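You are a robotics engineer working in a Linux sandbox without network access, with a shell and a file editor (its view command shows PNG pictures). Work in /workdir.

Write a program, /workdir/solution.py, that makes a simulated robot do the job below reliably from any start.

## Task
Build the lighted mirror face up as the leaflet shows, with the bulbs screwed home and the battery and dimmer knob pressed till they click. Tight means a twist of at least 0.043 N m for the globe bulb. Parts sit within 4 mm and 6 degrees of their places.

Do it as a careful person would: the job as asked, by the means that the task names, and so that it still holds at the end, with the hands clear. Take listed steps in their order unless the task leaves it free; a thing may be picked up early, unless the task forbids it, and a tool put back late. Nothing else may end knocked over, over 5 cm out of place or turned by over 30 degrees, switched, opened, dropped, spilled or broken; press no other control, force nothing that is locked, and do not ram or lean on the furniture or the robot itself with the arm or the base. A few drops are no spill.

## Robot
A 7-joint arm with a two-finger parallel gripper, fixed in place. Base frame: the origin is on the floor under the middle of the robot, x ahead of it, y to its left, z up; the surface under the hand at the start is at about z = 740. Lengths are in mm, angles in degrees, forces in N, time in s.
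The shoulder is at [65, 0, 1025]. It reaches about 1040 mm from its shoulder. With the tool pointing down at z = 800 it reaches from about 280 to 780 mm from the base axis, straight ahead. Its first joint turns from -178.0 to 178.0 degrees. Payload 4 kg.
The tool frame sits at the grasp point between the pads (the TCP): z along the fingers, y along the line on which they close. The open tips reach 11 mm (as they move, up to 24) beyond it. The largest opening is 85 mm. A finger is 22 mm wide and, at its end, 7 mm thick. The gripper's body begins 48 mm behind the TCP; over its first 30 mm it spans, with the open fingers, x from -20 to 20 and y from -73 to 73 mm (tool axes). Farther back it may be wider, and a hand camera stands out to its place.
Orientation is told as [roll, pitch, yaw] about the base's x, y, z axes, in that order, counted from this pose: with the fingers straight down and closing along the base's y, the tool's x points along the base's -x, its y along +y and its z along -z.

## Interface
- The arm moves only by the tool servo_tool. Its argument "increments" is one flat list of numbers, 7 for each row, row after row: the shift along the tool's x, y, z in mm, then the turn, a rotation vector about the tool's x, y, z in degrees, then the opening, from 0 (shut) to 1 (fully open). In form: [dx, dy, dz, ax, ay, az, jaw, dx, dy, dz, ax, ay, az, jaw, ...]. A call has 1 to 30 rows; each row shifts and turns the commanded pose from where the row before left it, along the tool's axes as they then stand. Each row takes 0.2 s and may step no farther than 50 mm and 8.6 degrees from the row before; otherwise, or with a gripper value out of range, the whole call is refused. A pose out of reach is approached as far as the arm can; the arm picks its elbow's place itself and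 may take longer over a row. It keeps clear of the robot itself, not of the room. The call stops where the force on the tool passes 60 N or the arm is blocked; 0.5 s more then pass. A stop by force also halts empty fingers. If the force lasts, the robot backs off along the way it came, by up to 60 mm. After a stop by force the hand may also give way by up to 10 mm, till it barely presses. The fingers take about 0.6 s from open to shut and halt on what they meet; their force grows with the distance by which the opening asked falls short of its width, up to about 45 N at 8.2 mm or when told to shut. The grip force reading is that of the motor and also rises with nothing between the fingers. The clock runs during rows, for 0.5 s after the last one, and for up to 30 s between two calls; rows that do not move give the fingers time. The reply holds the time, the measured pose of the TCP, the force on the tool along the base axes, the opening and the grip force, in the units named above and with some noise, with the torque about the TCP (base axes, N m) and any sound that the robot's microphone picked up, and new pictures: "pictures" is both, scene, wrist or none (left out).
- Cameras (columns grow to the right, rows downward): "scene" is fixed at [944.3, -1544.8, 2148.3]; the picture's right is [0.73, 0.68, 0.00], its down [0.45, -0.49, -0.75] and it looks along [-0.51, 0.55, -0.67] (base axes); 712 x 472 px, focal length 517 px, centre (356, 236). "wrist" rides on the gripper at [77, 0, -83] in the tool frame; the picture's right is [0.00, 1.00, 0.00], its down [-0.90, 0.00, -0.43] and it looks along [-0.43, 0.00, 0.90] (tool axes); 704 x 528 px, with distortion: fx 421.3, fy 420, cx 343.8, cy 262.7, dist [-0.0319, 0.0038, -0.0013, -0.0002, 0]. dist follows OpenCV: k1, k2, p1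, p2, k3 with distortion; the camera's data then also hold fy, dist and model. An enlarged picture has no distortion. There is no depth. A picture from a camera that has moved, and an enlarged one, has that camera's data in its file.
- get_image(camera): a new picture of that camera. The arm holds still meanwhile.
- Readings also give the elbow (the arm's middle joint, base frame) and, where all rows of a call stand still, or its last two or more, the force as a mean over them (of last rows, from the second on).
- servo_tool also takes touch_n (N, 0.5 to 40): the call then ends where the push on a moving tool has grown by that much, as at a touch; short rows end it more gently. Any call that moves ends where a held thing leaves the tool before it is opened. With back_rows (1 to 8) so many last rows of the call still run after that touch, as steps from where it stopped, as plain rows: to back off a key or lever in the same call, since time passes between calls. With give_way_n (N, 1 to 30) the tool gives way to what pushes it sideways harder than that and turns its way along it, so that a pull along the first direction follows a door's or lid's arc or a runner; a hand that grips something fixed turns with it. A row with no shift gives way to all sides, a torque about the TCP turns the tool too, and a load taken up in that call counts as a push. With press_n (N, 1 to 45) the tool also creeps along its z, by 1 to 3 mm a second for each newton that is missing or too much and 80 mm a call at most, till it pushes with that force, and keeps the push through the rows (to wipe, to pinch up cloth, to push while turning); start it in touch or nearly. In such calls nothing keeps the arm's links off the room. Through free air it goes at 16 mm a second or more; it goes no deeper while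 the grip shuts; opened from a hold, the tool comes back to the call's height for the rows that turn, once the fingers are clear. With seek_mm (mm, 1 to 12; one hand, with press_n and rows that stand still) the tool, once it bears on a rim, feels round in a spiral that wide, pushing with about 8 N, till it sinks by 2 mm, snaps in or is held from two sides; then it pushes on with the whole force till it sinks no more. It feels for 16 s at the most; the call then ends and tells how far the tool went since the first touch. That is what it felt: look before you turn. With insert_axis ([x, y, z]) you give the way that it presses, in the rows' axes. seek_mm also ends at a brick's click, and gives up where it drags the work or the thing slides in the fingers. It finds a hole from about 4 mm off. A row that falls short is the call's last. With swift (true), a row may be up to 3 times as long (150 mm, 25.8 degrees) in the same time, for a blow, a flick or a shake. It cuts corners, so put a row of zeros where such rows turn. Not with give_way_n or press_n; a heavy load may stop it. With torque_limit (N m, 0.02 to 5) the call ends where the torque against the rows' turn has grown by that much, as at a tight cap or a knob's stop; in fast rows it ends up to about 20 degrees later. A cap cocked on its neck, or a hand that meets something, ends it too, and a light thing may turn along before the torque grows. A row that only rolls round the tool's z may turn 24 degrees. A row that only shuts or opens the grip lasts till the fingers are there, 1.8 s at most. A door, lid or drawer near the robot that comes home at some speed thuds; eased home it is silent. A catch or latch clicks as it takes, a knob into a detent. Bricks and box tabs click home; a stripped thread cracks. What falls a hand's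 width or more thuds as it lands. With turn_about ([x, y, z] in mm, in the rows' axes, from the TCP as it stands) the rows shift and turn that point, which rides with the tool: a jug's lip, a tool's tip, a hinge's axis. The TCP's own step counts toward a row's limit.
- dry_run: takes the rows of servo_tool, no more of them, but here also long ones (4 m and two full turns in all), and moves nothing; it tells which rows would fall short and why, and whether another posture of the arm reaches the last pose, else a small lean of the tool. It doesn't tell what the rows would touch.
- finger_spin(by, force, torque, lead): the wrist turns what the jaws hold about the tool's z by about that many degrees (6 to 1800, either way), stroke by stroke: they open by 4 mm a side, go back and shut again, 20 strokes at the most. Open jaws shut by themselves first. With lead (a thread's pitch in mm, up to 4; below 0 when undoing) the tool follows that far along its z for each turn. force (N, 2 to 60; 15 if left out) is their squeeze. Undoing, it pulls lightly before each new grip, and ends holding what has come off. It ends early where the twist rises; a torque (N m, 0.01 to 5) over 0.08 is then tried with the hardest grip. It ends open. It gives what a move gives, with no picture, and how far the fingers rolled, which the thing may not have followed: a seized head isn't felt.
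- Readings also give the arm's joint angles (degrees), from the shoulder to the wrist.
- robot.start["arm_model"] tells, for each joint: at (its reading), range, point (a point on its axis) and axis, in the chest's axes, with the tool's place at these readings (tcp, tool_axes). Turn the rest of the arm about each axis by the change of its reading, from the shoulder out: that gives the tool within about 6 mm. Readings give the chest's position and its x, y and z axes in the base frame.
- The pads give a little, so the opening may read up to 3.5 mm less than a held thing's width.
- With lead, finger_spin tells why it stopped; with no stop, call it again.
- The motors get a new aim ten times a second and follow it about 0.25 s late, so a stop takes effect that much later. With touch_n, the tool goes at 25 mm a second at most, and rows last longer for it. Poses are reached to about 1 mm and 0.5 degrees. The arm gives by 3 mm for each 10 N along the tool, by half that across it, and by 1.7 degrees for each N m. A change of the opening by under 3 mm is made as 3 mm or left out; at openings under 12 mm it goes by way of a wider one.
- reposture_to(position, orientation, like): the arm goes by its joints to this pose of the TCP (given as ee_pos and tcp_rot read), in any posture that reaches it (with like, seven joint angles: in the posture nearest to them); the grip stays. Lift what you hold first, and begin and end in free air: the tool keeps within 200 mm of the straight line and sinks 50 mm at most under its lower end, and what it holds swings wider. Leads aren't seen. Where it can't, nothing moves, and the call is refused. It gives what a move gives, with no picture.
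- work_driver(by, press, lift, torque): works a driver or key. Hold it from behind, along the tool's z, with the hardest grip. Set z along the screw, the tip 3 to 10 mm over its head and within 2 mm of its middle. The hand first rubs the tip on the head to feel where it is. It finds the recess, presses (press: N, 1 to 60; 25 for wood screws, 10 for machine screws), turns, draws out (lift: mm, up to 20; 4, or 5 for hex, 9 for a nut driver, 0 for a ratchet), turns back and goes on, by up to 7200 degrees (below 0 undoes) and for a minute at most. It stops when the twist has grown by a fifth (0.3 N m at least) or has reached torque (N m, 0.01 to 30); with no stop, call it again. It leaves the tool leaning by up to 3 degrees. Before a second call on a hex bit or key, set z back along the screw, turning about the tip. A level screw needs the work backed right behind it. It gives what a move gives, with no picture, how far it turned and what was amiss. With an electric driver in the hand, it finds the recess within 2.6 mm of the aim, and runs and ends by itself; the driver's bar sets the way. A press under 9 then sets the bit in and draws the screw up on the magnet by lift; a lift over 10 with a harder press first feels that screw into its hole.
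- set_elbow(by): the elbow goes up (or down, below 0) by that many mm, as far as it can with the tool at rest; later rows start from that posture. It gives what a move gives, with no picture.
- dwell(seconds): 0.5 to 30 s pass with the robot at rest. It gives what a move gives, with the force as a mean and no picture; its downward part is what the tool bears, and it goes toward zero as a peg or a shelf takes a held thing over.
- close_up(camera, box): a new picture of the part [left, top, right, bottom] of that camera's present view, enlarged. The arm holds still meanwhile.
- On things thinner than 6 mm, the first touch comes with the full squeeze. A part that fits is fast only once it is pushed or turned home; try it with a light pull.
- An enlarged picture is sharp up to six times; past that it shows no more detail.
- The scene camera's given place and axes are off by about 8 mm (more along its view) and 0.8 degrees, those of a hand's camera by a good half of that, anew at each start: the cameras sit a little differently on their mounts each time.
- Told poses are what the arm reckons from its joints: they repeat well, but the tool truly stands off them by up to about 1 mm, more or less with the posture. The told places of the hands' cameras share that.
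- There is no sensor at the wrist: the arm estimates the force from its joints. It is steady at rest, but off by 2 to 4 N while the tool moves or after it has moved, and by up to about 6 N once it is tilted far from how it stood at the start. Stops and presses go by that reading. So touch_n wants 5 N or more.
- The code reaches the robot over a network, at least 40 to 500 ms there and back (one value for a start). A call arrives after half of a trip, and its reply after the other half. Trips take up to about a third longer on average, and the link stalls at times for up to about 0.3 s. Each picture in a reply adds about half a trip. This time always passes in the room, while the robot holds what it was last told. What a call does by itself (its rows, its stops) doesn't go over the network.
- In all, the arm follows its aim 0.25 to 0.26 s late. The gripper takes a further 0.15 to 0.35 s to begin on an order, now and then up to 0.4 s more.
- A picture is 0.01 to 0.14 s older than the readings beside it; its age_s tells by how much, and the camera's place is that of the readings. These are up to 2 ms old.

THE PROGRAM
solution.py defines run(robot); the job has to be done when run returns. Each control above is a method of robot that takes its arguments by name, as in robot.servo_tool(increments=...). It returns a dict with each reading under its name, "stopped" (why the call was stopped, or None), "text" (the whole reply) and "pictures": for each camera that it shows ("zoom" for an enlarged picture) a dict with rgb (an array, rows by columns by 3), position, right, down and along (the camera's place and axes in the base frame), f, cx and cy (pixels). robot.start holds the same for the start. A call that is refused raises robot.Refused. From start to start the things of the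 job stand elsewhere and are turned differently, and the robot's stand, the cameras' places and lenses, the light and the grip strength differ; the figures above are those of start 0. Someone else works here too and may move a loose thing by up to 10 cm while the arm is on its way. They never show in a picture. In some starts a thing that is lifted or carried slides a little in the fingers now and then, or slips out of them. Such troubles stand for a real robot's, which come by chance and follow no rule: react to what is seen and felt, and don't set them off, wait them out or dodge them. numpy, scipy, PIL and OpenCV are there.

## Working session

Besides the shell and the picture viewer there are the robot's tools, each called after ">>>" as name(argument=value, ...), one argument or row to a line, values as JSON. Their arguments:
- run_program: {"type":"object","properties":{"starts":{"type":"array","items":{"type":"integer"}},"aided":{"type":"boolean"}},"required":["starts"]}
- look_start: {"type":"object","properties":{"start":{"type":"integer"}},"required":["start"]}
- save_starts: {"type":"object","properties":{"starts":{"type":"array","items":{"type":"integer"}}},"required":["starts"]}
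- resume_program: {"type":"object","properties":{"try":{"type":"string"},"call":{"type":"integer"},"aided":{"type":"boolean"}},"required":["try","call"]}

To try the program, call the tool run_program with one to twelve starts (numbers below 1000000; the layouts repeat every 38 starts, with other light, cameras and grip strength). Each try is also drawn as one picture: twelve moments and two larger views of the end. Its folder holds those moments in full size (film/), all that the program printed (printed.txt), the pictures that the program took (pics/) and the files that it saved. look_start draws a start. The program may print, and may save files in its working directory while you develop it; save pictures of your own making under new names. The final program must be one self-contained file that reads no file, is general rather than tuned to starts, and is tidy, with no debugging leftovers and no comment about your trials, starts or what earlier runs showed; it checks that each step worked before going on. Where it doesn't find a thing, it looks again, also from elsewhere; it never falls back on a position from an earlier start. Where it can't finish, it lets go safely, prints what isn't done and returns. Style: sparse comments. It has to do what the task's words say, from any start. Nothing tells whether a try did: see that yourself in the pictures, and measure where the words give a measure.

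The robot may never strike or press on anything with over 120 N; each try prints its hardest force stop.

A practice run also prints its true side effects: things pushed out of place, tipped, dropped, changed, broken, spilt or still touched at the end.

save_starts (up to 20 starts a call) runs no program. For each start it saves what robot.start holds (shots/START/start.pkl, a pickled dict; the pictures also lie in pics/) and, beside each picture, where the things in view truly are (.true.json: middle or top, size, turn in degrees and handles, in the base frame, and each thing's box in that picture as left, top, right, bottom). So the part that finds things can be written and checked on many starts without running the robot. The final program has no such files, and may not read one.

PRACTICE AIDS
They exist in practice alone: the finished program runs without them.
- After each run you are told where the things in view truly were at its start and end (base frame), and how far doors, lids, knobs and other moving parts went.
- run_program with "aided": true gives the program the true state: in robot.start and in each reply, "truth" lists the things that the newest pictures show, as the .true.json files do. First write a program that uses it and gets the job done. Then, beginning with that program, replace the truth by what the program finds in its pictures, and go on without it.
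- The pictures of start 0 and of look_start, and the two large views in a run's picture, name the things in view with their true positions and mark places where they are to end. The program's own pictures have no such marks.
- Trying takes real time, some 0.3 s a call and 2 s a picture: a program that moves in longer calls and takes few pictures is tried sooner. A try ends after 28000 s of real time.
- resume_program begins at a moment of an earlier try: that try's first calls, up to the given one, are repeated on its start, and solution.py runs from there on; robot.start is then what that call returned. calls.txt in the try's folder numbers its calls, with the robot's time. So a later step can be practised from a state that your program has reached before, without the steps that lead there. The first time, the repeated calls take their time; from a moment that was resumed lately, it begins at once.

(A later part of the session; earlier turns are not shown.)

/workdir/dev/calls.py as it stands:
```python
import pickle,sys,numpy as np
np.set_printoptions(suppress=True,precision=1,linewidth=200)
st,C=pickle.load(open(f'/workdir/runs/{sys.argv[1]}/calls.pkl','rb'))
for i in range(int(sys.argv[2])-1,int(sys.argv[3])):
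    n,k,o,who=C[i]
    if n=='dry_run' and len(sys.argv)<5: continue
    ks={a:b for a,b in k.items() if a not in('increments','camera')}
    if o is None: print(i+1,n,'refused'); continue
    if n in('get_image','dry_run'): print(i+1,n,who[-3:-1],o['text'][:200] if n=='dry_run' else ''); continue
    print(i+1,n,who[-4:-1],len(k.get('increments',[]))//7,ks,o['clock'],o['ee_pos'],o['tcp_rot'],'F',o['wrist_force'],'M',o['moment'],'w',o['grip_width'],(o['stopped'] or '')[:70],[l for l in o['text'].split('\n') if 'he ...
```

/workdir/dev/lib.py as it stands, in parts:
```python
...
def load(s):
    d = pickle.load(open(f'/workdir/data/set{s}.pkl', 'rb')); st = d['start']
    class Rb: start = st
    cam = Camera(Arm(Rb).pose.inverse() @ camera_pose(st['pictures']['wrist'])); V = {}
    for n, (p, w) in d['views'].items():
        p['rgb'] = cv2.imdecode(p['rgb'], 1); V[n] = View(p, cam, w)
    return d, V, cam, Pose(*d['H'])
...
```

```bash
cd /workdir; awk -F'[][]' '$2>=195' runs/036_start97/log.txt | cut -c1-150 | grep -E "=====|TROUBLE|in seat|wind|spin|pushed|eased|HEARD|lowered|PROBED|SOUGHT|pick" | sed 's/Trouble//' | awk '{k=$0; sub(/^\[[0-9]+\] /,"",k); if (k!=p) print; p=k}' | grep -v "in seat ring" | cut -c1-130 | head -90
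```

```text
[197] pick ring@[ 146 -202   10] t12/10 err[ 0.8  0.2 -0.4] 0.71 moved [ 0.43  0.81 -0.66] lean 12.0 jaw 50 roll 19.28 ease 28.34
[205] TROUBLE install ('a pose was out of reach') 
[228] pick ring@[ 245 -171   13] t4/0 err[ 0.2  0.1 -0.2] 0.72 moved [-0.26  0.69 -0.61] lean 12.0 jaw 50 roll 99.02 ease 77.58
[239] TROUBLE install ('a pose was out of reach') 
[263] pick ring@[ 336 -157   13] t5/0 err[ -2.4 -10.5  -0.4] 0.71 moved [ 0.09  1.91 -1.04] lean 12.0 jaw 50 roll -55.24 ease 89.3
[269] TROUBLE install ('the ring was not gripped') 
[281] pick ring@[ 251 -140   13] t0/0 err[ 1.6 -1.2 -0.4] 0.78 moved [ 0.91 -0.82  1.52] lean 12.0 jaw 50 roll -33.71 ease 86.53
[296] lowered [ 0.04 -0.03  0.48] False [-0.8, 1.5, 2.9]
[299] ===== ring 2 384.2
[310] pick ring@[ 190 -140   12] t1/0 err[ 0.5 -1.  -1. ] 0.77 moved [ 0.24 -0.34 -1.37] lean 0.0 jaw 50 roll -51.48 ease 76.52
[334] TROUBLE install ('stopped in row 4: the held thing left the tool; the commanded pose is now the measured one') 
[355] pick ring@[ 143 -137   63] t1 0.09 moved [-0.19 -0.06 -1.31] lean 0.0 jaw 50 roll -41.53 ease 68.36
[360] TROUBLE install ('the ring is not where it was') 
[364] pick ring@[ 109 -141   13] t0/0 err[-0.1  0.1  0.2] 0.75 moved [-0.32  1.04 -0.13] lean 0.0 jaw 50 roll -45.26 ease 74.85
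[380] lowered [-0.03 -0.33 -0.06] False [0.1, 0.3, 2.8]
[383] ===== ring 3 448.4
[386] pick ring@[ 153 -129   12] t2/0 err[-0.  -1.3 -1.2] 0.74 moved [ 0.53 -0.07  0.18] lean 0.0 jaw 50 roll 3.78 ease 74.76
[398] lowered [-0.39 -0.32  0.09] False [0.4, 1.0, 0.8]
[401] ===== ring 4 470.2
[413] pick ring@[ 305 -104   13] t0/0 err[ 1.  -1.  -0.1] 0.79 moved [0.44 0.07 0.89] lean 0.0 jaw 50 roll -38.16 ease 71.97
[425] lowered [-0.13  0.34 -0.09] False [-0.4, 0.7, 2.1]
[428] ===== ring 5 492.8
[434] pick ring@[254 -71  12] t1/0 err[ 1.1 -1.8 -1.5] 0.85 moved [ 0.86 -0.91 -1.47] lean 0.0 jaw 50 roll -43.86 ease 67.73
[442] TROUBLE install ('the fingers were stopped on their way to the ring') 
[450] pick ring@[253 -70  13] t0/0 err[ 0.6 -0.4 -0.3] 0.79 moved [-0.03  0.14  0.09] lean 0.0 jaw 50 roll -43.86 ease 67.69
[462] lowered [0.26 0.31 0.14] False [0.2, 1.5, 2.3]
[465] ===== ring 6 528.8
[477] pick ring@[362 -79  13] t1/0 err[-0.1 -0.7 -0.7] 0.76 moved [-0.2   0.56 -0.06] lean 0.0 jaw 50 roll -32.55 ease 67.19
[493] lowered [-0.66 -0.56  0.59] False [0.4, -0.2, 2.2]
[496] ===== bulb 1 557.8
[502] pick bulb@[ 403 -145   26] t66/68 err[ 0.1 -0.4  0.1] 0.94 moved [ 2.43 -2.38 -0.28] lean 28.0 jaw 52.6 roll 14.24 ease 29.5
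[514] lowered [ 0.08  0.32 -1.06] False [0.5, 1.3, 2.6]
[517] in seat bulb@[-106   68   97] t0/0 err[ 0.5 -0.1  0.1] 0.74 0.74 [-0.27 -0.43  7.12]
[530] wind 22 35 15
[605] in seat bulb@[-105   69   90] t0/0 err[0.6 0.4 1.3] 0.98 0.98 [0.22 0.74 0.26]
[605] ===== bulb 2 741.3
[611] pick bulb@[255   1  44] t1/0 err[0.9 0.5 0.3] 0.85 moved [1.06 1.69 0.22] lean 15.0 jaw 52.6 roll 14.38 ease 14.03
[623] lowered [ 0.08 -0.1  -0.95] False [0.8, 0.6, 1.7]
[626] in seat bulb@[-107    0   96] t0/0 err[-1.1  0.8 -0.6] 0.8 0.8 [-1.05 -0.21  6.42]
[643] wind 14 35 15
[702] in seat bulb@[-105    1   92] t0/0 err[0.7 0.5 1.1] 0.94 0.94 [0.41 0.85 2.13]
[702] ===== bulb 3 888.2
[712] pick bulb@[326   1  44] t0/0 err[ 1.9 -0.5  1.1] 0.89 moved [1.63 0.84 1.16] lean 0.0 jaw 52.6 roll -22.41 ease 49.13
[724] lowered [-0.24  0.22 -0.32] False [1.4, 1.8, 0.9]
[727] in seat bulb@[104  69  99] t0/0 err[0.5 0.8 2.2] 0.95 0.95 [-0.93  0.36  9.4 ]
[731] spin None 400.0 [452.1 585.2 847.2] 54.0
[732] spin None 400.0 [452.2 585.2 845.5] 54.0
[733] spin the twist at the wrist rose to the torque asked for 271.0 [452.5 585.2 843.8] 54.4
[734] spin the twist at the wrist rose to the torque asked for 2.0 [453.  585.5 844.6] 54.4
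[736] in seat bulb@[105  67  90] t0/0 err[-0.3 -0.5  0.6] 0.89 0.89 [ 0.15 -1.8  -0.14]
[736] ===== bulb 4 1047.9
[742] pick bulb@[420  35  26] t67/67 err[ 0.4 -2.1  0.6] 0.85 moved [ 2.15 -4.44  1.01] lean 15.0 jaw 52.6 roll 0.45 ease 73.28
[747] TROUBLE fit_bulb ('the bulb has moved') 
[754] pick bulb@[419  35  26] t67/67 err[ 0.3 -1.3  0.4] 0.82 moved [ 0.23 -1.56  1.89] lean 15.0 jaw 52.6 roll 8.02 ease 77.14
[766] lowered [ 0.5   0.18 -0.69] False [0.9, 1.5, -1.2]
[769] in seat bulb@[-106  -68   97] t0/0 err[-0.6 -0.4  0. ] 0.79 0.79 [0.4  0.05 7.14]
[773] spin None 400.0 [207.6 638.6 845.3] 54.0
[774] spin None 400.0 [207.9 638.5 843.4] 54.0
[775] spin the twist at the wrist rose to the torque asked for 242.0 [207.7 638.1 841.9] 54.4
[776] spin the twist at the wrist rose to the torque asked for 2.0 [207.9 638.4 842. ] 54.4
[778] in seat bulb@[-106  -68   89] t0/0 err[0.5 0.2 0.4] 0.66 0.66 [ 0.    0.54 -0.52]
[778] ===== bulb 5 1221.9
[792] pick bulb@[255  70  44] t1/0 err[ 1.4 -1.   0.3] 0.89 moved [ 0.74 -0.    0.1 ] lean 0.0 jaw 52.6 roll -14.18 ease 16.84
[804] lowered [ 0.39 -0.54  0.41] False [0.1, -2.1, 2.9]
[807] in seat bulb@[104  -1  99] t0/0 err[0.4 0.6 1.5] 0.73 0.73 [-0.37 -0.02  8.43]
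[811] spin None 400.0 [404.2 537.2 846.1] 53.2
[812] spin None 400.0 [403.7 537.2 843.5] 54.4
[813] spin the twist at the wrist rose to the torque asked for 242.0 [404.  537.1 841.9] 54.0
[814] spin the twist at the wrist rose to the torque asked for 2.0 [403.8 537.5 842.3] 54.4
[816] in seat bulb@[104   0  90] t0/0 err[0.7 0.8 0.8] 0.86 0.86 [-0.25  0.3  -0.26]
[816] ===== bulb 6 1378.0
[843] pick bulb@[249 142  19] t67/67 err[ 0.2  0.2 -0.6] 0.88 moved [-0.8   0.36 -0.42] lean 90.0 jaw 52.6 roll 74.48 ease 2.76
[864] pick bulb@[ 229 -141   25] t67/68 err[ 1.1 -1.4  0.2] 0.86 moved [ 0.07 -0.54  1.83] lean 15.0 jaw 52.6 roll 64.49 ease 31.7
[876] lowered [ 0.08  0.71 -1.31] False [-1.5, -1.0, 0.8]
[879] in seat bulb@[106 -69  98] t0/0 err[ 1.4 -0.8  0.8] 0.89 0.89 [0.28 0.57 7.61]
[883] spin None 400.0 [355.8 489.4 844.8] 54.0
[884] spin None 400.0 [354.9 489.2 842.5] 54.0
[885] spin the twist at the wrist rose to the torque asked for 251.0 [355.1 489.8 840.9] 54.0
[886] spin the twist at the wrist rose to the torque asked for 2.0 [355.3 489.5 841.4] 53.2
[888] in seat bulb@[106 -69  90] t0/0 err[ 1.1 -1.2  1.4] 0.96 0.96 [0.34 0.13 0.2 ]
[888] ===== the knob 1563.4
[891] pick knob@[-151 -196   11] t17/17 err[ 0.6 -0.3 -0.3] 0.77 moved [-1.63 -0.59  0.23] lean 0.0 jaw 41 roll -64.86 ease 82.82
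[903] lowered [-0.04  1.15  0.94] False [0.2, 1.7, 3.5]
[904]    pushed 4.74 [ 0.  -0.1  3.8] [0.4 1.1 7.8] [ 0.07 -0.07  0.01]
[905]    pushed 4.04 [ 0.25 -0.43  7.1 ] [ 0.1 -0.9 12.7] [ 0.21 -0.21 -0.06]
[906]    pushed 3.54 [ 0.54 -0.12 10.6 ] [-0.8 -2.7 18.4] [-0.14 -0.14 -0.1 ]
[907]    pushed 3.24 [ 0.64  0.3  14.3 ] [-0.4 -3.6 23.4] [-0.07 -0.35 -0.08]
[908]    pushed 0.94 [ 0.58  0.83 16.  ] [-1.1 -2.6 24.1] [ 0.07 -0.35 -0.06]
[909]    pushed 0.14 [ 0.72  1.44 19.2 ] [-1.6 -4.5 29.1] [ 0.07 -0.35 -0.06]
[910]    pushed 0.04 [ 0.91  1.98 23.1 ] [-1.5 -4.8 34.6] [ 0.28 -0.42 -0.14]
```

```bash
cd /workdir; awk -F'[][]' '$2>=907' runs/036_start97/log.txt | cut -c1-170; awk -F'[][]' '$2>=643 && $2<=702' runs/036_start97/log.txt | grep -E "stroke|STOPPED" | cut -c1-130; python dev/calls.py 036_start97 903 917 | cut -c1-250
```

```text
[907]    pushed 3.24 [ 0.64  0.3  14.3 ] [-0.4 -3.6 23.4] [-0.07 -0.35 -0.08]
[908]    pushed 0.94 [ 0.58  0.83 16.  ] [-1.1 -2.6 24.1] [ 0.07 -0.35 -0.06]
[909]    pushed 0.14 [ 0.72  1.44 19.2 ] [-1.6 -4.5 29.1] [ 0.07 -0.35 -0.06]
[910]    pushed 0.04 [ 0.91  1.98 23.1 ] [-1.5 -4.8 34.6] [ 0.28 -0.42 -0.14]
[911] HEARD ['heard: snap']
[911]    pushed -0.26 [ 1.09  2.46 26.8 ] [-2.  -7.4 40.5] [ 0.49 -0.21 -0.14]
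[912] HEARD ['heard: pop']
[912]    eased 0.34 [0.6, 2.0, 2.9]
[916] in seat knob@[ -1 -74  58] t1/0 err[ 0.   0.1 -0.9] 0.79 0.79 [0.26 0.61 1.08]
[917] real time 3443.25 cpu 133.02
[647]    stroke True 70.0 0 [-0.53, -0.13, 0.1] [-3.1, -0.1, 0.8]
[651]    stroke True 70.0 70.0 [-0.02, 0.09, 0.08] [-2.1, -1.6, 1.0]
[655]    stroke True 70.0 140.0 [-0.2, 0.16, 0.08] [-1.8, -1.6, 0.0]
[659] STOPPED stopped in row 11: the torque grew by the amount asked; the commanded pose is now the measured one
[659]    stroke False 60.12 210.0 [-0.05, 0.22, 0.01] [0.1, -1.0, 0.9]
[663] STOPPED stopped in row 9: the torque grew by the amount asked; the commanded pose is now the measured one
[663]    stroke False 48.55 270.12 [0.13, 0.25, 0.06] [0.0, -1.4, 0.3]
[667]    stroke True 70.0 318.67 [-0.3, 0.14, -0.03] [1.1, 0.7, 1.2]
[671]    stroke True 70.0 388.67 [-0.12, 0.27, -0.05] [1.7, -0.2, 2.9]
[675]    stroke True 70.0 458.67 [0.01, 0.21, 0.0] [0.5, 0.1, 1.5]
[679]    stroke True 70.0 528.67 [-0.01, 0.45, 0.13] [1.9, -0.6, 2.5]
[683]    stroke True 70.0 598.67 [-0.02, 0.34, -0.02] [0.7, 0.1, 1.7]
[687] STOPPED stopped in row 7: the torque grew by the amount asked; the commanded pose is now the measured one
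[687]    stroke False 32.92 668.67 [0.01, 0.44, -0.05] [0.7, 1.1, 1.1]
[691]    stroke True 70.0 701.59 [-0.28, 0.3, 0.01] [2.5, 2.6, 2.0]
[695] STOPPED stopped in row 3: the torque grew by the amount asked; the commanded pose is now the measured one
[695]    stroke False 6.95 771.59 [0.04, 0.01, -0.14] [0.7, 0.6, 1.2]
[699] STOPPED stopped in row 6: the torque grew by the amount asked; the commanded pose is now the measured one
[699]    stroke False 26.87 791.59 [-0.11, 0.37, 0.1] [2.1, -0.2, 0.5]
903 servo_tool ['install', 'insert', 'move'] 5 {'touch_n': 7} 1585.6 [275.2, 562.0, 818.9] [-0.3, -6.9, -45.4] F [0.2, 1.7, 3.5] M [-0.02, 0.49, -0.1] w 25.6  [] 
904 servo_tool ['install', 'push', 'move'] 3 {} 1586.7 [275.2, 561.9, 818.7] [-0.2, -6.9, -45.4] F [0.4, 1.1, 7.8] M [-0.06, 0.5, -0.09] w 25.6  [] 
905 servo_tool ['install', 'push', 'move'] 3 {} 1587.9 [275.5, 561.7, 818.0] [0.0, -6.9, -45.5] F [0.1, -0.9, 12.7] M [-0.09, 0.5, -0.08] w 25.6  [] 
906 servo_tool ['install', 'push', 'move'] 3 {} 1589.1 [275.8, 561.9, 817.5] [-0.3, -7.1, -45.5] F [-0.8, -2.7, 18.4] M [-0.19, 0.46, -0.12] w 25.6  [] 
907 servo_tool ['install', 'push', 'move'] 3 {} 1590.2 [275.8, 562.0, 817.2] [-0.1, -7.2, -45.5] F [-0.4, -3.6, 23.4] M [-0.24, 0.4, -0.11] w 25.6  [] 
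908 servo_tool ['install', 'push', 'move'] 3 {} 1591.4 [275.7, 562.1, 814.9] [0.0, -7.1, -45.5] F [-1.1, -2.6, 24.1] M [-0.15, 0.32, -0.2] w 25.2  [] 
909 servo_tool ['install', 'push', 'move'] 3 {} 1592.5 [275.7, 562.4, 814.1] [0.0, -7.1, -45.5] F [-1.6, -4.5, 29.1] M [-0.22, 0.38, -0.24] w 25.6  [] 
910 servo_tool ['install', 'push', 'move'] 3 {} 1593.7 [275.7, 562.4, 814.0] [0.2, -7.0, -45.6] F [-1.5, -4.8, 34.6] M [-0.26, 0.43, -0.24] w 25.6  [] 
911 servo_tool ['install', 'push', 'move'] 3 {} 1594.9 [275.7, 562.3, 813.7] [0.2, -6.7, -45.6] F [-2.0, -7.4, 40.5] M [-0.14, 0.55, -0.02] w 25.6  ['heard: snap'] 
912 servo_tool ['install', 'push', 'move'] 7 {} 1596.8 [275.4, 561.8, 814.3] [0.0, -7.0, -45.6] F [0.6, 2.0, 2.9] M [-0.12, 0.33, -0.01] w 25.6  ['heard: pop'] 
913 servo_tool ['install', 'release', 'move'] 1 {} 1597.6 [275.3, 561.7, 814.5] [0.0, -7.0, -45.6] F [1.5, 4.6, -1.2] M [-0.07, 0.3, 0.0] w 25.6  [] 
914 servo_tool ['release', 'grip', 'stay'] 1 {} 1599.2 [275.3, 561.7, 814.3] [0.0, -7.0, -45.6] F [0.2, 0.7, 0.1] M [-0.16, 0.3, 0.0] w 35.2  [] 
915 servo_tool ['release', 'back_off', 'move'] 4 {} 1600.5 [271.6, 565.1, 860.9] [0.1, -7.0, -45.6] F [1.3, -1.1, -0.4] M [0.05, 0.42, 0.08] w 35.2  [] 
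916 get_image ['persist', 'install'] 
917 servo_tool ['run', 'withdraw', 'move'] 7 {} 1602.7 [267.8, 569.0, 960.4] [0.1, -6.9, -45.5] F [0.3, -1.2, 0.3] M [0.19, 0.43, -0.15] w 35.2  [] 
```

```bash
cd /workdir; grep -h HEARD runs/03[456]_start*/log.txt | sed 's/^\[[0-9]*\] //' | sort | uniq -c; python - <<'EOF'
import pickle
st,C=pickle.load(open('/workdir/runs/036_start97/calls.pkl','rb'))
print(C[911][2].keys()); print(C[915][2].keys()); print(C[915][2]['text'][:300])
EOF
echo == 95; awk -F'[][]' '$2>=112 && $2<=131 || $2>=378 && $2<=420' runs/036_start95/log.txt | cut -c1-170 | grep -v -E "firm|track|found$|level"; python dev/calls.py 036_start95 386 390 | cut -c1-230
```

```text
      1 HEARD ['heard: pop']
     59 HEARD ['heard: snap']
dict_keys(['stopped', 'text', 'clock', 'ee_pos', 'tcp_rot', 'wrist_force', 'moment', 'grip_width', 'gripper_force', 'joint angles', 'elbow', "joints allow a turn about the tool's z of", 'chest position', 'chest axes', 'heard', 'pictures'])
dict_keys(['stopped', 'text', 'taken', 'truth', 'pictures'])
taken
== 95
[113] in seat ring@[-106   69   56] t0/0 err[-0.1 -0.3  0.3] 0.8 0.8 [0.01 0.22 0.51]
[113] ===== ring 2 179.2
[117] pick ring@[ 241 -143   13] t1/0 err[-0.3 -0.6  0. ] 0.77 moved [ 0.04  0.62 -0.31] lean 0.0 jaw 50 roll -65.17 ease 78.23
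[120] gripped 27.9 [ 0.   0.  19.9]
[122] TROUBLE install Trouble('the ring was not gripped') 
[126] in seat ring@[104  68  55] t0 0.14 0.14 [-0.17 -0.18 -0.77]
[131] in seat ring@[105  68  49] t0 0.24 0.24 [ 0.26  0.06 -6.78]
[131] cocked ring@[102  64  66] t49 0.23
[379] in seat ring@[-106  -69   57] t1/0 err[ 0.6 -0.8  0.6] 0.91 0.91 [-0.51 -0.65  0.89]
[379] shift bulb@[176 -73  25] t68/67 err[ 0.1 -0.4  0.2]
[384] inspected bulb@[176 -72  25] t67/67 err[ 0.3 -0.1  0.3]
[387] pick bulb@[175 -72  25] t67/67 err[ 0.3  0.9 -0.1] 0.95 moved [-0.11  1.04 -0.35] lean 44.0 jaw 52.6 roll -108.16 ease 37.84
[395] inspected bulb@[176 -73  25] t66/67 err[ 0.4 -0.2  0.4]
[395] TROUBLE fit_bulb Trouble('the fingers were stopped on their way to the bulb') 
[399] in seat ring@[-106  -69   57] t1/0 err[ 0.6 -1.   0.5] 0.91 0.91 [-0.37 -0.8   0.78]
[399] shift bulb@[176 -73  25] t66/67 err[ 0.4 -0.2  0.4]
[404] inspected bulb@[176 -72  25] t67/67 err[ 0.4 -0.1 -0. ]
[407] pick bulb@[175 -72  25] t67/67 err[0.3 0.7 0.2] 0.95 moved [-0.08  0.83  0.23] lean 44.0 jaw 52.6 roll -108.04 ease 38.05
[415] inspected bulb@[176 -72  25] t67/67 err[ 0.4 -0.1  0.1]
[415] TROUBLE fit_bulb Trouble('the fingers were stopped on their way to the bulb') 
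[419] in seat ring@[-106  -69   57] t1/0 err[ 0.5 -1.1  0.5] 0.92 0.92 [-0.4  -0.86  0.84]
[419] shift bulb@[176 -72  25] t67/67 err[ 0.4 -0.1  0.1]
386 servo_tool ['pick', 'follow', 'move'] 16 {} 995.2 [514.7, 285.2, 819.7] [14.7, 21.8, 114.6] F [0.2, -0.7, -0.9] M [0.05, 0.0, -0.17] w 52.7  [] 
387 get_image ['shift', 'pick'] 
388 servo_tool ['pick', 'follow', 'move'] 1 {} 996.5 [512.4, 278.7, 803.2] [15.5, 21.6, 114.8] F [0.3, 0.9, 0.4] M [-0.13, 0.01, -0.08] w 52.7  [] 
389 servo_tool ['shift', 'pick', 'move'] 6 {'touch_n': 8} 998.1 [511.7, 275.2, 796.0] [15.1, 21.2, 114.8] F [-0.2, -1.3, 1.2] M [0.23, 0.06, -0.14] w 52.7 stopped in row 4: the force on the tool changed by as much as was aske [] 
390 servo_tool ['pick', 'back_off', 'move'] 4 {} 999.5 [515.9, 294.5, 837.0] [15.3, 21.6, 114.8] F [1.6, -0.9, -2.4] M [-0.02, 0.33, -0.14] w 52.7  [] 
```

```bash
cd /workdir; echo == 93; awk -F'[][]' '$2>=470 && $2<=650' runs/036_start93/log.txt | cut -c1-170 | grep -v -E "firm|track|found$|level"; echo == 92;  awk -F'[][]' '$2>=400 && $2<=425 || $2>=745 && $2<=775' runs/036_start92/log.txt | cut -c1-170 | grep -v -E "firm|track|found$|level"
```

```text
== 93
[471] in seat bulb@[-105  -69   90] t0/0 err[ 1.  -0.2  1.2] 0.9 0.9 [ 1.29 -0.75  0.33]
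[471] ===== bulb 6 1144.4
[474] in seat ring@[105 -66  57] t0/0 err[1.6 0.1 0.9] 0.94 0.94 [1.55 1.23 1.16]
[474] shift bulb@[228 148  20] t66/68 err[2.  0.  0.6]
[479] inspected bulb@[228 148  19] t67/68 err[ 1.8 -0.4 -0.4]
[482] pick bulb@[228 148  19] t67/68 err[ 2.2 -0.7  0. ] 0.79 moved [ 0.38 -0.25  0.42] lean 68.0 jaw 52.6 roll -17.33 ease 59.74
[485] gripped 37.3 [-0.1   0.   16.49]
[489] in hand bulb@[ 187 -103   98] t67/68 err[ 1.6 -0.8  1.1] [0.66 0.65] change [ 0.29  0.4  -0.64] [ 1.81 -0.65 -0.07]
[498] inspected bulb@[ 232 -138   24] t70/68 err[ 1.4 -0.  -1.2]
[501] pick bulb@[ 233 -138   25] t67/68 err[ 1.3 -1.4 -0.4] 0.83 moved [ 0.   -1.23  1.18] lean 15.0 jaw 52.6 roll 85.91 ease 18.17
[504] gripped 36.7 [0.52 0.   8.84]
[508] in hand bulb@[129 -83 189] t3/3 err[ 1.2  0.1 -0.1] [0.82 0.74] change [-0.22  0.57  0.25] [-2.67 -0.45 -0.  ]
[510] in hand bulb@[105 -67 131] t0/0 err[ 0.7  0.4 -0.7] [0.78 0.7 ] change [-0.17 -0.07  0.32] [-0.3  -0.25 -0.  ]
[513] lowered [0.88 0.25 1.75] False [-3.3, 3.2, 5.8]
[516] in seat bulb@[104 -66  90] t1 0.25 0.25 [ 0.56  0.43 -0.06]
[521] in seat bulb@[105 -67  84] t0 0.19 0.19 [-0.04  0.28 -5.74]
[521] TROUBLE fit_bulb Trouble('the bulb is not in its place') 
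[525] in seat ring@[105 -66  57] t0/0 err[1.8 0.2 0.6] 0.91 0.91 [0.21 0.7  1.  ]
[528] in seat bulb@[105 -65  98] t0 0.23 0.23 [-0.14  1.57  8.24]
[533] in seat bulb@[106 -67  83] t0 0.19 0.19 [ 0.56  0.01 -6.77]
[551] found bulb@[66 59 71] t66/67 err[3.3 0.2 2.8]
[551] shift bulb@[66 59 71] t66/67 err[3.3 0.2 2.8]
[556] inspected bulb@[66 58 68] t66/67 err[ 2.3 -0.   0. ]
[559] pick bulb@[65 58 67] t66/67 err[ 1.8  0.3 -0.9] 0.66 moved [-0.52  0.21 -0.89] lean 68.0 jaw 52.6 roll 105.72 ease 38.47
[562] gripped 37.3 [ 0.9   0.   10.68]
[566] in hand bulb@[ 145 -174  104] t71/69 err[ 0.7 -0.4 -0.6] [0.77 0.69] change [-0.39  0.38  0.25] [-0.58  2.81 -0.  ]
[575] inspected bulb@[ 189 -138   25] t66/68 err[ 1.2  0.1 -0.7]
[607] TROUBLE fit_bulb Trouble('no way to take the bulb') 
[611] in seat ring@[105 -66  57] t0/0 err[1.8 0.2 0.9] 0.91 0.91 [0.29 0.7  1.26]
[643] TROUBLE fit_bulb Trouble('no way to take the bulb') 
[647] in seat ring@[105 -66  57] t0/0 err[1.5 0.1 0.6] 0.91 0.91 [0.21 0.44 0.98]
== 92
[400]    grip 37.6 17.4 [ 0.23 -0.72  0.75]
[401] STOPPED stopped in row 10: the torque grew by the amount asked; the commanded pose is now the measured one
[401]    stroke False 64.67 975.62 [0.26, 0.15, 0.16] [0.3, -1.7, 1.7]
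[404]    grip 37.6 17.5 [ 0.23 -0.32  0.15]
[405] STOPPED stopped in row 6: the torque grew by the amount asked; the commanded pose is now the measured one
[405]    stroke False 39.22 1040.29 [0.23, -0.12, -0.13] [-1.7, -2.0, 1.3]
[408] in seat bulb@[-103    1   91] t0/0 err[-0.6 -0.4  2. ] 0.92 0.92 [-0.25  0.02  1.24]
[408] ===== bulb 3 691.3
[411] in seat ring@[106  68  57] t0/0 err[-0.2 -0.9  0.5] 0.8 0.8 [-0.57 -0.92  0.65]
[414] pick bulb@[243 185  45] t60/68 err[16.4 -1.7 24.6] 0.11 moved [1.89 1.   0.66] lean 0.0 jaw 52.6 roll -48.19 ease 29.51
[419] TROUBLE fit_bulb Trouble('the bulb is not where it was') 
[423] in seat ring@[106  67  57] t0/0 err[-0.5 -0.8  0.8] 0.83 0.83 [-0.86 -1.13  0.91]
[759] found bulb@[232 177  33] t68/68 err[ 6.   0.2 13.4]
[759] shift bulb@[232 177  33] t68/68 err[ 6.   0.2 13.4]
[764] inspected bulb@[225 185  18] t69/68 err[-0.8 -0.6 -1.5]
[764] TROUBLE fit_bulb Trouble('no way to take a bulb') 
[768] in seat ring@[106 -70  57] t0/0 err[-1.3 -0.7  0.7] 0.93 0.93 [-0.3  -0.35  0.71]
[768] shift bulb@[225 185  18] t69/68 err[-0.8 -0.6 -1.5]
[773] inspected bulb@[225 186  17] t69/68 err[-1.  -0.1 -1.7]
[773] TROUBLE fit_bulb Trouble('no way to take a bulb') 
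```

```bash
cd /workdir; cat mk.sh; wc -l src/*; cat src/a_geometry.py src/b_parts.py
```

```text
#!/bin/bash
# mk.sh [main file] : debug build ; mk.sh final : clean build ; RES="021_start1 213" mk.sh : replays that log up to that call first
cd /workdir
if [ "$1" = final ]; then cat src/[a-z]_*.py | grep -v '^ *say(' > solution.py
else cat src/[a-y]_*.py ${1:-src/z_run.py} dev/debug.py > solution.py
[ -n "$RES" ] && echo "RESUME = ('${RES% *}', ${RES#* })" >> solution.py
fi
python -m py_compile solution.py
  178 src/a_geometry.py
  118 src/b_parts.py
  203 src/c_vision.py
   87 src/d_arm.py
  182 src/e_find.py
  237 src/f_bench.py
  280 src/g_handler.py
  406 src/h_builder.py
   13 src/z_run.py
 1704 total
"""Builds the lighted mirror: battery, pane, trim rings, bulbs and dimmer knob, in the leaflet's order."""
from functools import cached_property
from itertools import combinations, islice, product

import cv2
import numpy as np
from scipy.ndimage import map_coordinates
from scipy.optimize import least_squares
from scipy.spatial.transform import Rotation

X, Y, Z = np.eye(3)


class Trouble(Exception):
    pass


# ---------------------------------------------------------------- geometry (mm, degrees)

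def norm(v):
    return np.linalg.norm(v, axis=-1)


def unit(v):
    return v / np.maximum(norm(v), 1e-9)[..., None]


def wrap(degrees):
    return (degrees + 180) % 360 - 180


def angle(a, b):
    return np.degrees(np.arctan2(norm(np.cross(a, b)), np.dot(a, b)))


def bearing(v):
    return np.degrees(np.arctan2(v[1], v[0]))


def toward(degrees):
    return np.array([np.cos(np.radians(degrees)), np.sin(np.radians(degrees)), 0])


def turn(vector):
    return Rotation.from_rotvec(vector, degrees=True).as_matrix()


def turn_of(R):
    return Rotation.from_matrix(R).as_rotvec(degrees=True)


def swing(a, b):
    """The shortest turn that takes direction a to b."""
    return unit(np.cross(a, b) + 1e-7 * X) * angle(a, b)


def hand(heading, lean=0, way=0):
    """Tool axes with the camera on the side `heading` and the fingers leaning toward `way`."""
    return turn(lean * np.cross(toward(way), Z)) @ turn(heading * Z) @ np.diag([1, -1, -1])


def heading_and_tilt(R):
    tilt = swing(-Z, R[:, 2])
    return bearing(turn(-tilt) @ R[:, 0]), tilt


class Pose:
    def __init__(self, p=(0, 0, 0), R=np.eye(3)):
        self.p, self.R = np.array(p, float), R

    def __call__(self, points):
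        return np.asarray(points) @ self.R.T + self.p

    def __matmul__(self, other):
        return Pose(self(other.p), self.R @ other.R)

    def local(self, points):
        return (points - self.p) @ self.R

    def inverse(self):
        return Pose(-self.p @ self.R, self.R.T)

    def moved(self, shift):
        return Pose(self.p + shift, self.R)

    def back(self, distance):
        return self.moved(-distance * self.R[:, 2])


# A curve is an array of (point, tangent) pairs.

def circle(r, at, count=32):
    t = np.arange(count) * 2 * np.pi / count
    out = np.c_[np.cos(t), np.sin(t), 0 * t]
    return np.stack([r * out + at, np.cross(Z, out)], 1)


def line(a, b, count):
    points = np.linspace(a, b, count + 2)[1:-1]
    return np.stack([points, np.tile(unit(np.subtract(b, a)), (count, 1))], 1)


def polygon(corners, z, step):
    ends = np.c_[corners, np.full(len(corners), z)].astype(float)
    return np.concatenate([line(a, b, max(2, int(norm(b - a) / step))) for a, b in zip(ends, np.roll(ends, 1, 0))])


def rectangle(x0, x1, y0, y1, z, step):
    return polygon([(x0, y0), (x1, y0), (x1, y1), (x0, y1)], z, step)


NO_CURVE = np.zeros((0, 2, 3))


class Box:
    def __init__(self, x0, x1, y0, y1, z0, z1):
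        self.middle = np.array([x1 + x0, y1 + y0, z1 + z0]) / 2
        self.half = np.array([x1 - x0, y1 - y0, z1 - z0]) / 2

    def distance(self, q):
        d = np.abs(q - self.middle) - self.half
        return norm(np.maximum(d, 0)) + np.minimum(d.max(-1), 0)

    def silhouette(self, eye):
        return NO_CURVE


class Hollowed(Box):
    def __init__(self, body, *holes):
        self.body, self.holes = body, holes

    def distance(self, q):
        return np.max([self.body.distance(q), *[-hole.distance(q) for hole in self.holes]], axis=0)


class Ball:
    def __init__(self, r, at=(0, 0, 0)):
        self.r, self.at = r, np.array(at)

    def distance(self, q):
        return norm(q - self.at) - self.r

    def silhouette(self, eye):
        k = self.r / norm(eye - self.at)
        return circle(self.r * np.sqrt(1 - k * k), self.r * k * Z, 48) @ turn(swing(Z, eye - self.at)).T + [self.at, 0 * Z]


class Cone:
    """A cut cone or cylinder along z, hollow if it has a bore."""

    def __init__(self, r0, z0, r1, z1, bore=0, at=(0, 0)):
        self.r0, self.z0, self.r1, self.z1, self.bore, self.at = r0, z0, r1, z1, bore, np.array([*at, 0])
        self.outward, self.upward = unit(np.array([z1 - z0, r0 - r1]))

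    def distance(self, q):
        r, z = norm((q - self.at)[..., :2]), q[..., 2]
        side = (r - self.r0) * self.outward + (z - self.z0) * self.upward
        if self.bore:
            side = np.maximum(side, self.bore - r)
        cap = np.maximum(self.z0 - z, z - self.z1)
        return np.hypot(np.maximum(side, 0), np.maximum(cap, 0)) + np.minimum(np.maximum(side, cap), 0)

    def silhouette(self, eye):
        eye = eye - self.at
        cosine = (self.r0 - self.upward / self.outward * (eye[2] - self.z0)) / max(norm(eye[:2]), 1e-6)
        if abs(cosine) > 0.95 or angle(eye, Z) < 12:
            return NO_CURVE
        ways = [toward(bearing(eye) + side * np.degrees(np.arccos(cosine))) for side in (1, -1)]
        count = int((self.z1 - self.z0) / 3) + 1
        return np.concatenate([line(self.at + self.r0 * w + self.z0 * Z, self.at + self.r1 * w + self.z1 * Z, count)
                               for w in ways])


class Thread(Cone):
    """Too shiny to show a steady outline."""

    def silhouette(self, eye):
        return NO_CURVE

# ---------------------------------------------------------------- the parts of the kit

class Shape:
    def __init__(self, name, size, solids, edges, spheres=()):
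        self.name, self.size, self.solids = name, size, solids
        self.edges = np.concatenate([NO_CURVE, *edges])
        self.spheres = np.array([(*p, 0) for p in self.edges[::3, 0]] + list(spheres))


SOCKETS = [(x, y) for x in (-105, 105) for y in (68, 0, -68)]
SOCKET_TOP, GLOBE_HOME, PANE_THICKNESS = 22, 44, 3
SHAFT, POCKET = (0, -74), (0, 10)
POCKET_RIM = np.add(POCKET, [(36, 23.5), (15, 23.5), (15, 43), (-15, 43), (-15, 23.5), (-36, 23.5),
                             (-36, -23.5), (-15, -23.5), (-15, -43), (15, -43), (15, -23.5), (36, -23.5)])
TRAY_HOLES = [(x, y, 0) for x in (-70, 0, 70) for y in (-35, 35)]


# Flat parts have their origin in the middle of their top, small parts in their middle, the bulb in its globe's.
HOUSING = Shape('housing', 170,
                [Hollowed(Box(-125, 125, -95, 95, -40, 0), Box(-36, 36, -13.5, 33.5, -18, 9), Box(-15, 15, -33, 53, -18, 9)),
                 Cone(6, 0, 6, 3, at=SHAFT), Cone(3, 3, 3, 10.4, at=SHAFT), Cone(3, 10.4, 1.8, 12.4, at=SHAFT),
                 *[Cone(10.5, 0, 10.5, SOCKET_TOP, at=s) for s in SOCKETS]],
                [rectangle(-125, 125, -95, 95, 0, 14), polygon(POCKET_RIM, 0, 7),
                 circle(6, (*SHAFT, 3), 12), circle(1.8, (*SHAFT, 12.4), 6),
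                 *[circle(r, (*s, z), 16) for s in SOCKETS for r, z in ((10.5, 0), (10.1, 21.9), (7.85, 22.2))]])
PANE = Shape('pane', 180, [Box(-140, 140, -110, 110, -PANE_THICKNESS, 0)],
             [rectangle(-140, 140, -110, 110, 0, 10), circle(7.4, (*SHAFT, 0), 12),
              *[circle(11.5, (*s, 0), 20) for s in SOCKETS]])
TRAY = Shape('tray', 110, [Box(-90, 90, -55, 55, -15, 0)],
             [rectangle(-90, 90, -55, 55, 0, 10), *[circle(7.75, h, 12) for h in TRAY_HOLES]])
# In the tray's frame: the mat, the pane's rails, and the space beyond the end of the bench.
BOARD = Shape('board', 2000, [Box(-695, 185, -220, 80, -21, -15), Box(-627, -475, -117, -9, -15, 9),
                              Box(-999, -860, -999, 999, -99, 999)], [])
LEAFLET = Shape('leaflet', 400, [Box(-212, 212, 0, 305, -200, 0)], [rectangle(-212, 212, 0, 305, 0, 10)])
BATTERY = Shape('battery', 45, [Box(-35, 35, -22.5, 22.5, -8, 8)],
                [rectangle(-34.6, 34.6, -22.1, 22.1, 7.6, 4), rectangle(-15.3, 15.3, -17.3, 17.3, 8.1, 3)])
RING = Shape('ring', 20, [Cone(17.5, -7, 17.5, 7, bore=12)],
             [circle(r, z * Z) for r in (17.5, 12) for z in (7, -7)])
KNOB = Shape('knob', 16, [Cone(12.9, -8, 12.9, 6.8), Cone(12.9, 6.8, 11.7, 8)],
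             [circle(12.9, 6.8 * Z), circle(12.9, -7 * Z), circle(11.7, 8 * Z, 16)])
BULB = Shape('bulb', 36, [Ball(18.8), Cone(10.2, -21.8, 15.8, -10.5), Thread(6.6, -35, 6.6, -21.8)],
             [circle(10.1, -21.8 * Z)], [(0, 0, 0, 19), (0, 0, -25, 6.6), (0, 0, -29.5, 6.6)])
GLOBE = Shape('globe', 20, BULB.solids[:1], [])
SOCKET = Shape('socket', 25, [Cone(10.5, 0, 10.5, SOCKET_TOP)], [circle(10.5, 0 * Z), circle(10.5, 21 * Z)])
KIT = {BATTERY: 1, BULB: 6, RING: 6, KNOB: 1}


class Thing:
    def __init__(self, shape, pose):
        self.shape, self.pose = shape, pose

    def distance(self, points):
        q = self.pose.local(points)
        return np.min([solid.distance(q) for solid in self.shape.solids], axis=0)

    def gap(self, other):
        return (other.distance(self.pose(self.shape.spheres[:, :3])) - self.shape.spheres[:, 3]).min()

    def outline(self, eye, others=()):
        """Its edges and silhouettes that show from `eye`, in its own frame."""
        curve = np.concatenate([self.shape.edges, *[s.silhouette(self.pose.local(eye)) for s in self.shape.solids]])
        points = self.pose(curve[:, 0])
        rays = unit(eye - points)
        blockers = [self, *[t for t in others if t is not self and t.may_hide(self, eye)]]
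        travelled, hidden = np.full(len(points), 0.8), np.zeros(len(points), bool)
        for _ in range(22):
            gap = np.min([t.distance(points + rays * travelled[:, None]) for t in blockers], axis=0)
            hidden |= gap < -0.2
            travelled = np.minimum(travelled + np.maximum(gap, 1.2), norm(eye - points))
        return curve[~hidden]

    def may_hide(self, other, eye):
        way = np.linspace(other.pose.p, eye, 12)
        return self.distance(way).min() < other.shape.size + 15


class Assembly(Thing):
    """A host and parts that are built onto it, as one rigid thing."""

    def __init__(self, host, parts):
        super().__init__(host.shape, host.pose)
        self.members = [Thing(t.shape, host.pose.inverse() @ t.pose) for t in [host, *parts]]

    def outline(self, eye, others=()):
        eye, back = self.pose.local(eye), self.pose.inverse()
        others = [*self.members, *[Thing(t.shape, back @ t.pose) for t in others]]
        return np.concatenate([t.outline(eye, others) @ t.pose.R.T + [t.pose.p, 0 * Z] for t in self.members])


def fingertip(width):
    """How far the fingertips reach beyond the TCP at this opening."""
    return np.sqrt(57.5 ** 2 - (width / 2 - 5.5) ** 2) - 33


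def finger(width, side):
    """Spheres (x, y, z, r) that fill one finger with its linkage."""
    y, tip = width / 2, fingertip(width)
    swung = np.radians(39 - 46 * width / 85)
    knuckle = np.array([30.6 + 31.7 * np.cos(swung), -83.5 + 31.7 * np.sin(swung)])
    joint = np.array([y + 25.5, tip - 51])
    spheres = [(x, y + dy, tip - dz, 1.5) for x in (-9.5, -3, 3, 9.5) for dy in (1.5, 6) for dz in (1.5, 7, 13, 20, 28)]
    spheres += [(x, y + dy, tip - dz, r) for x in (-6, 6) for dy, dz, r in ((7, 24, 5), (9, 33, 7), (16, 43, 8))]
    spheres += [(x, *yz, 8) for x in (-6, 6) for yz in np.linspace(joint, knuckle, 4)]
    spheres += [(x, *yz, 8) for x in (-12, 12) for yz in np.linspace((y + 7.5, tip - 44), (13, -77), 4)]
    return np.array(spheres) * (1, side, 1, 1)


WRIST = np.array([(0, y, -72, 22) for y in (-20, 0, 20)] + [(0, 0, -z, 46) for z in range(112, 340, 28)]
                 + [(79, 0, -90, 22), (55, 0, -112, 16)] + [(55, y, -185, 24) for y in (-30, 0, 30)], float)


def gripper(width):
    return np.concatenate([finger(width, 1), finger(width, -1), WRIST])


HAND = Shape('hand', 340, [], [], gripper(22))
```

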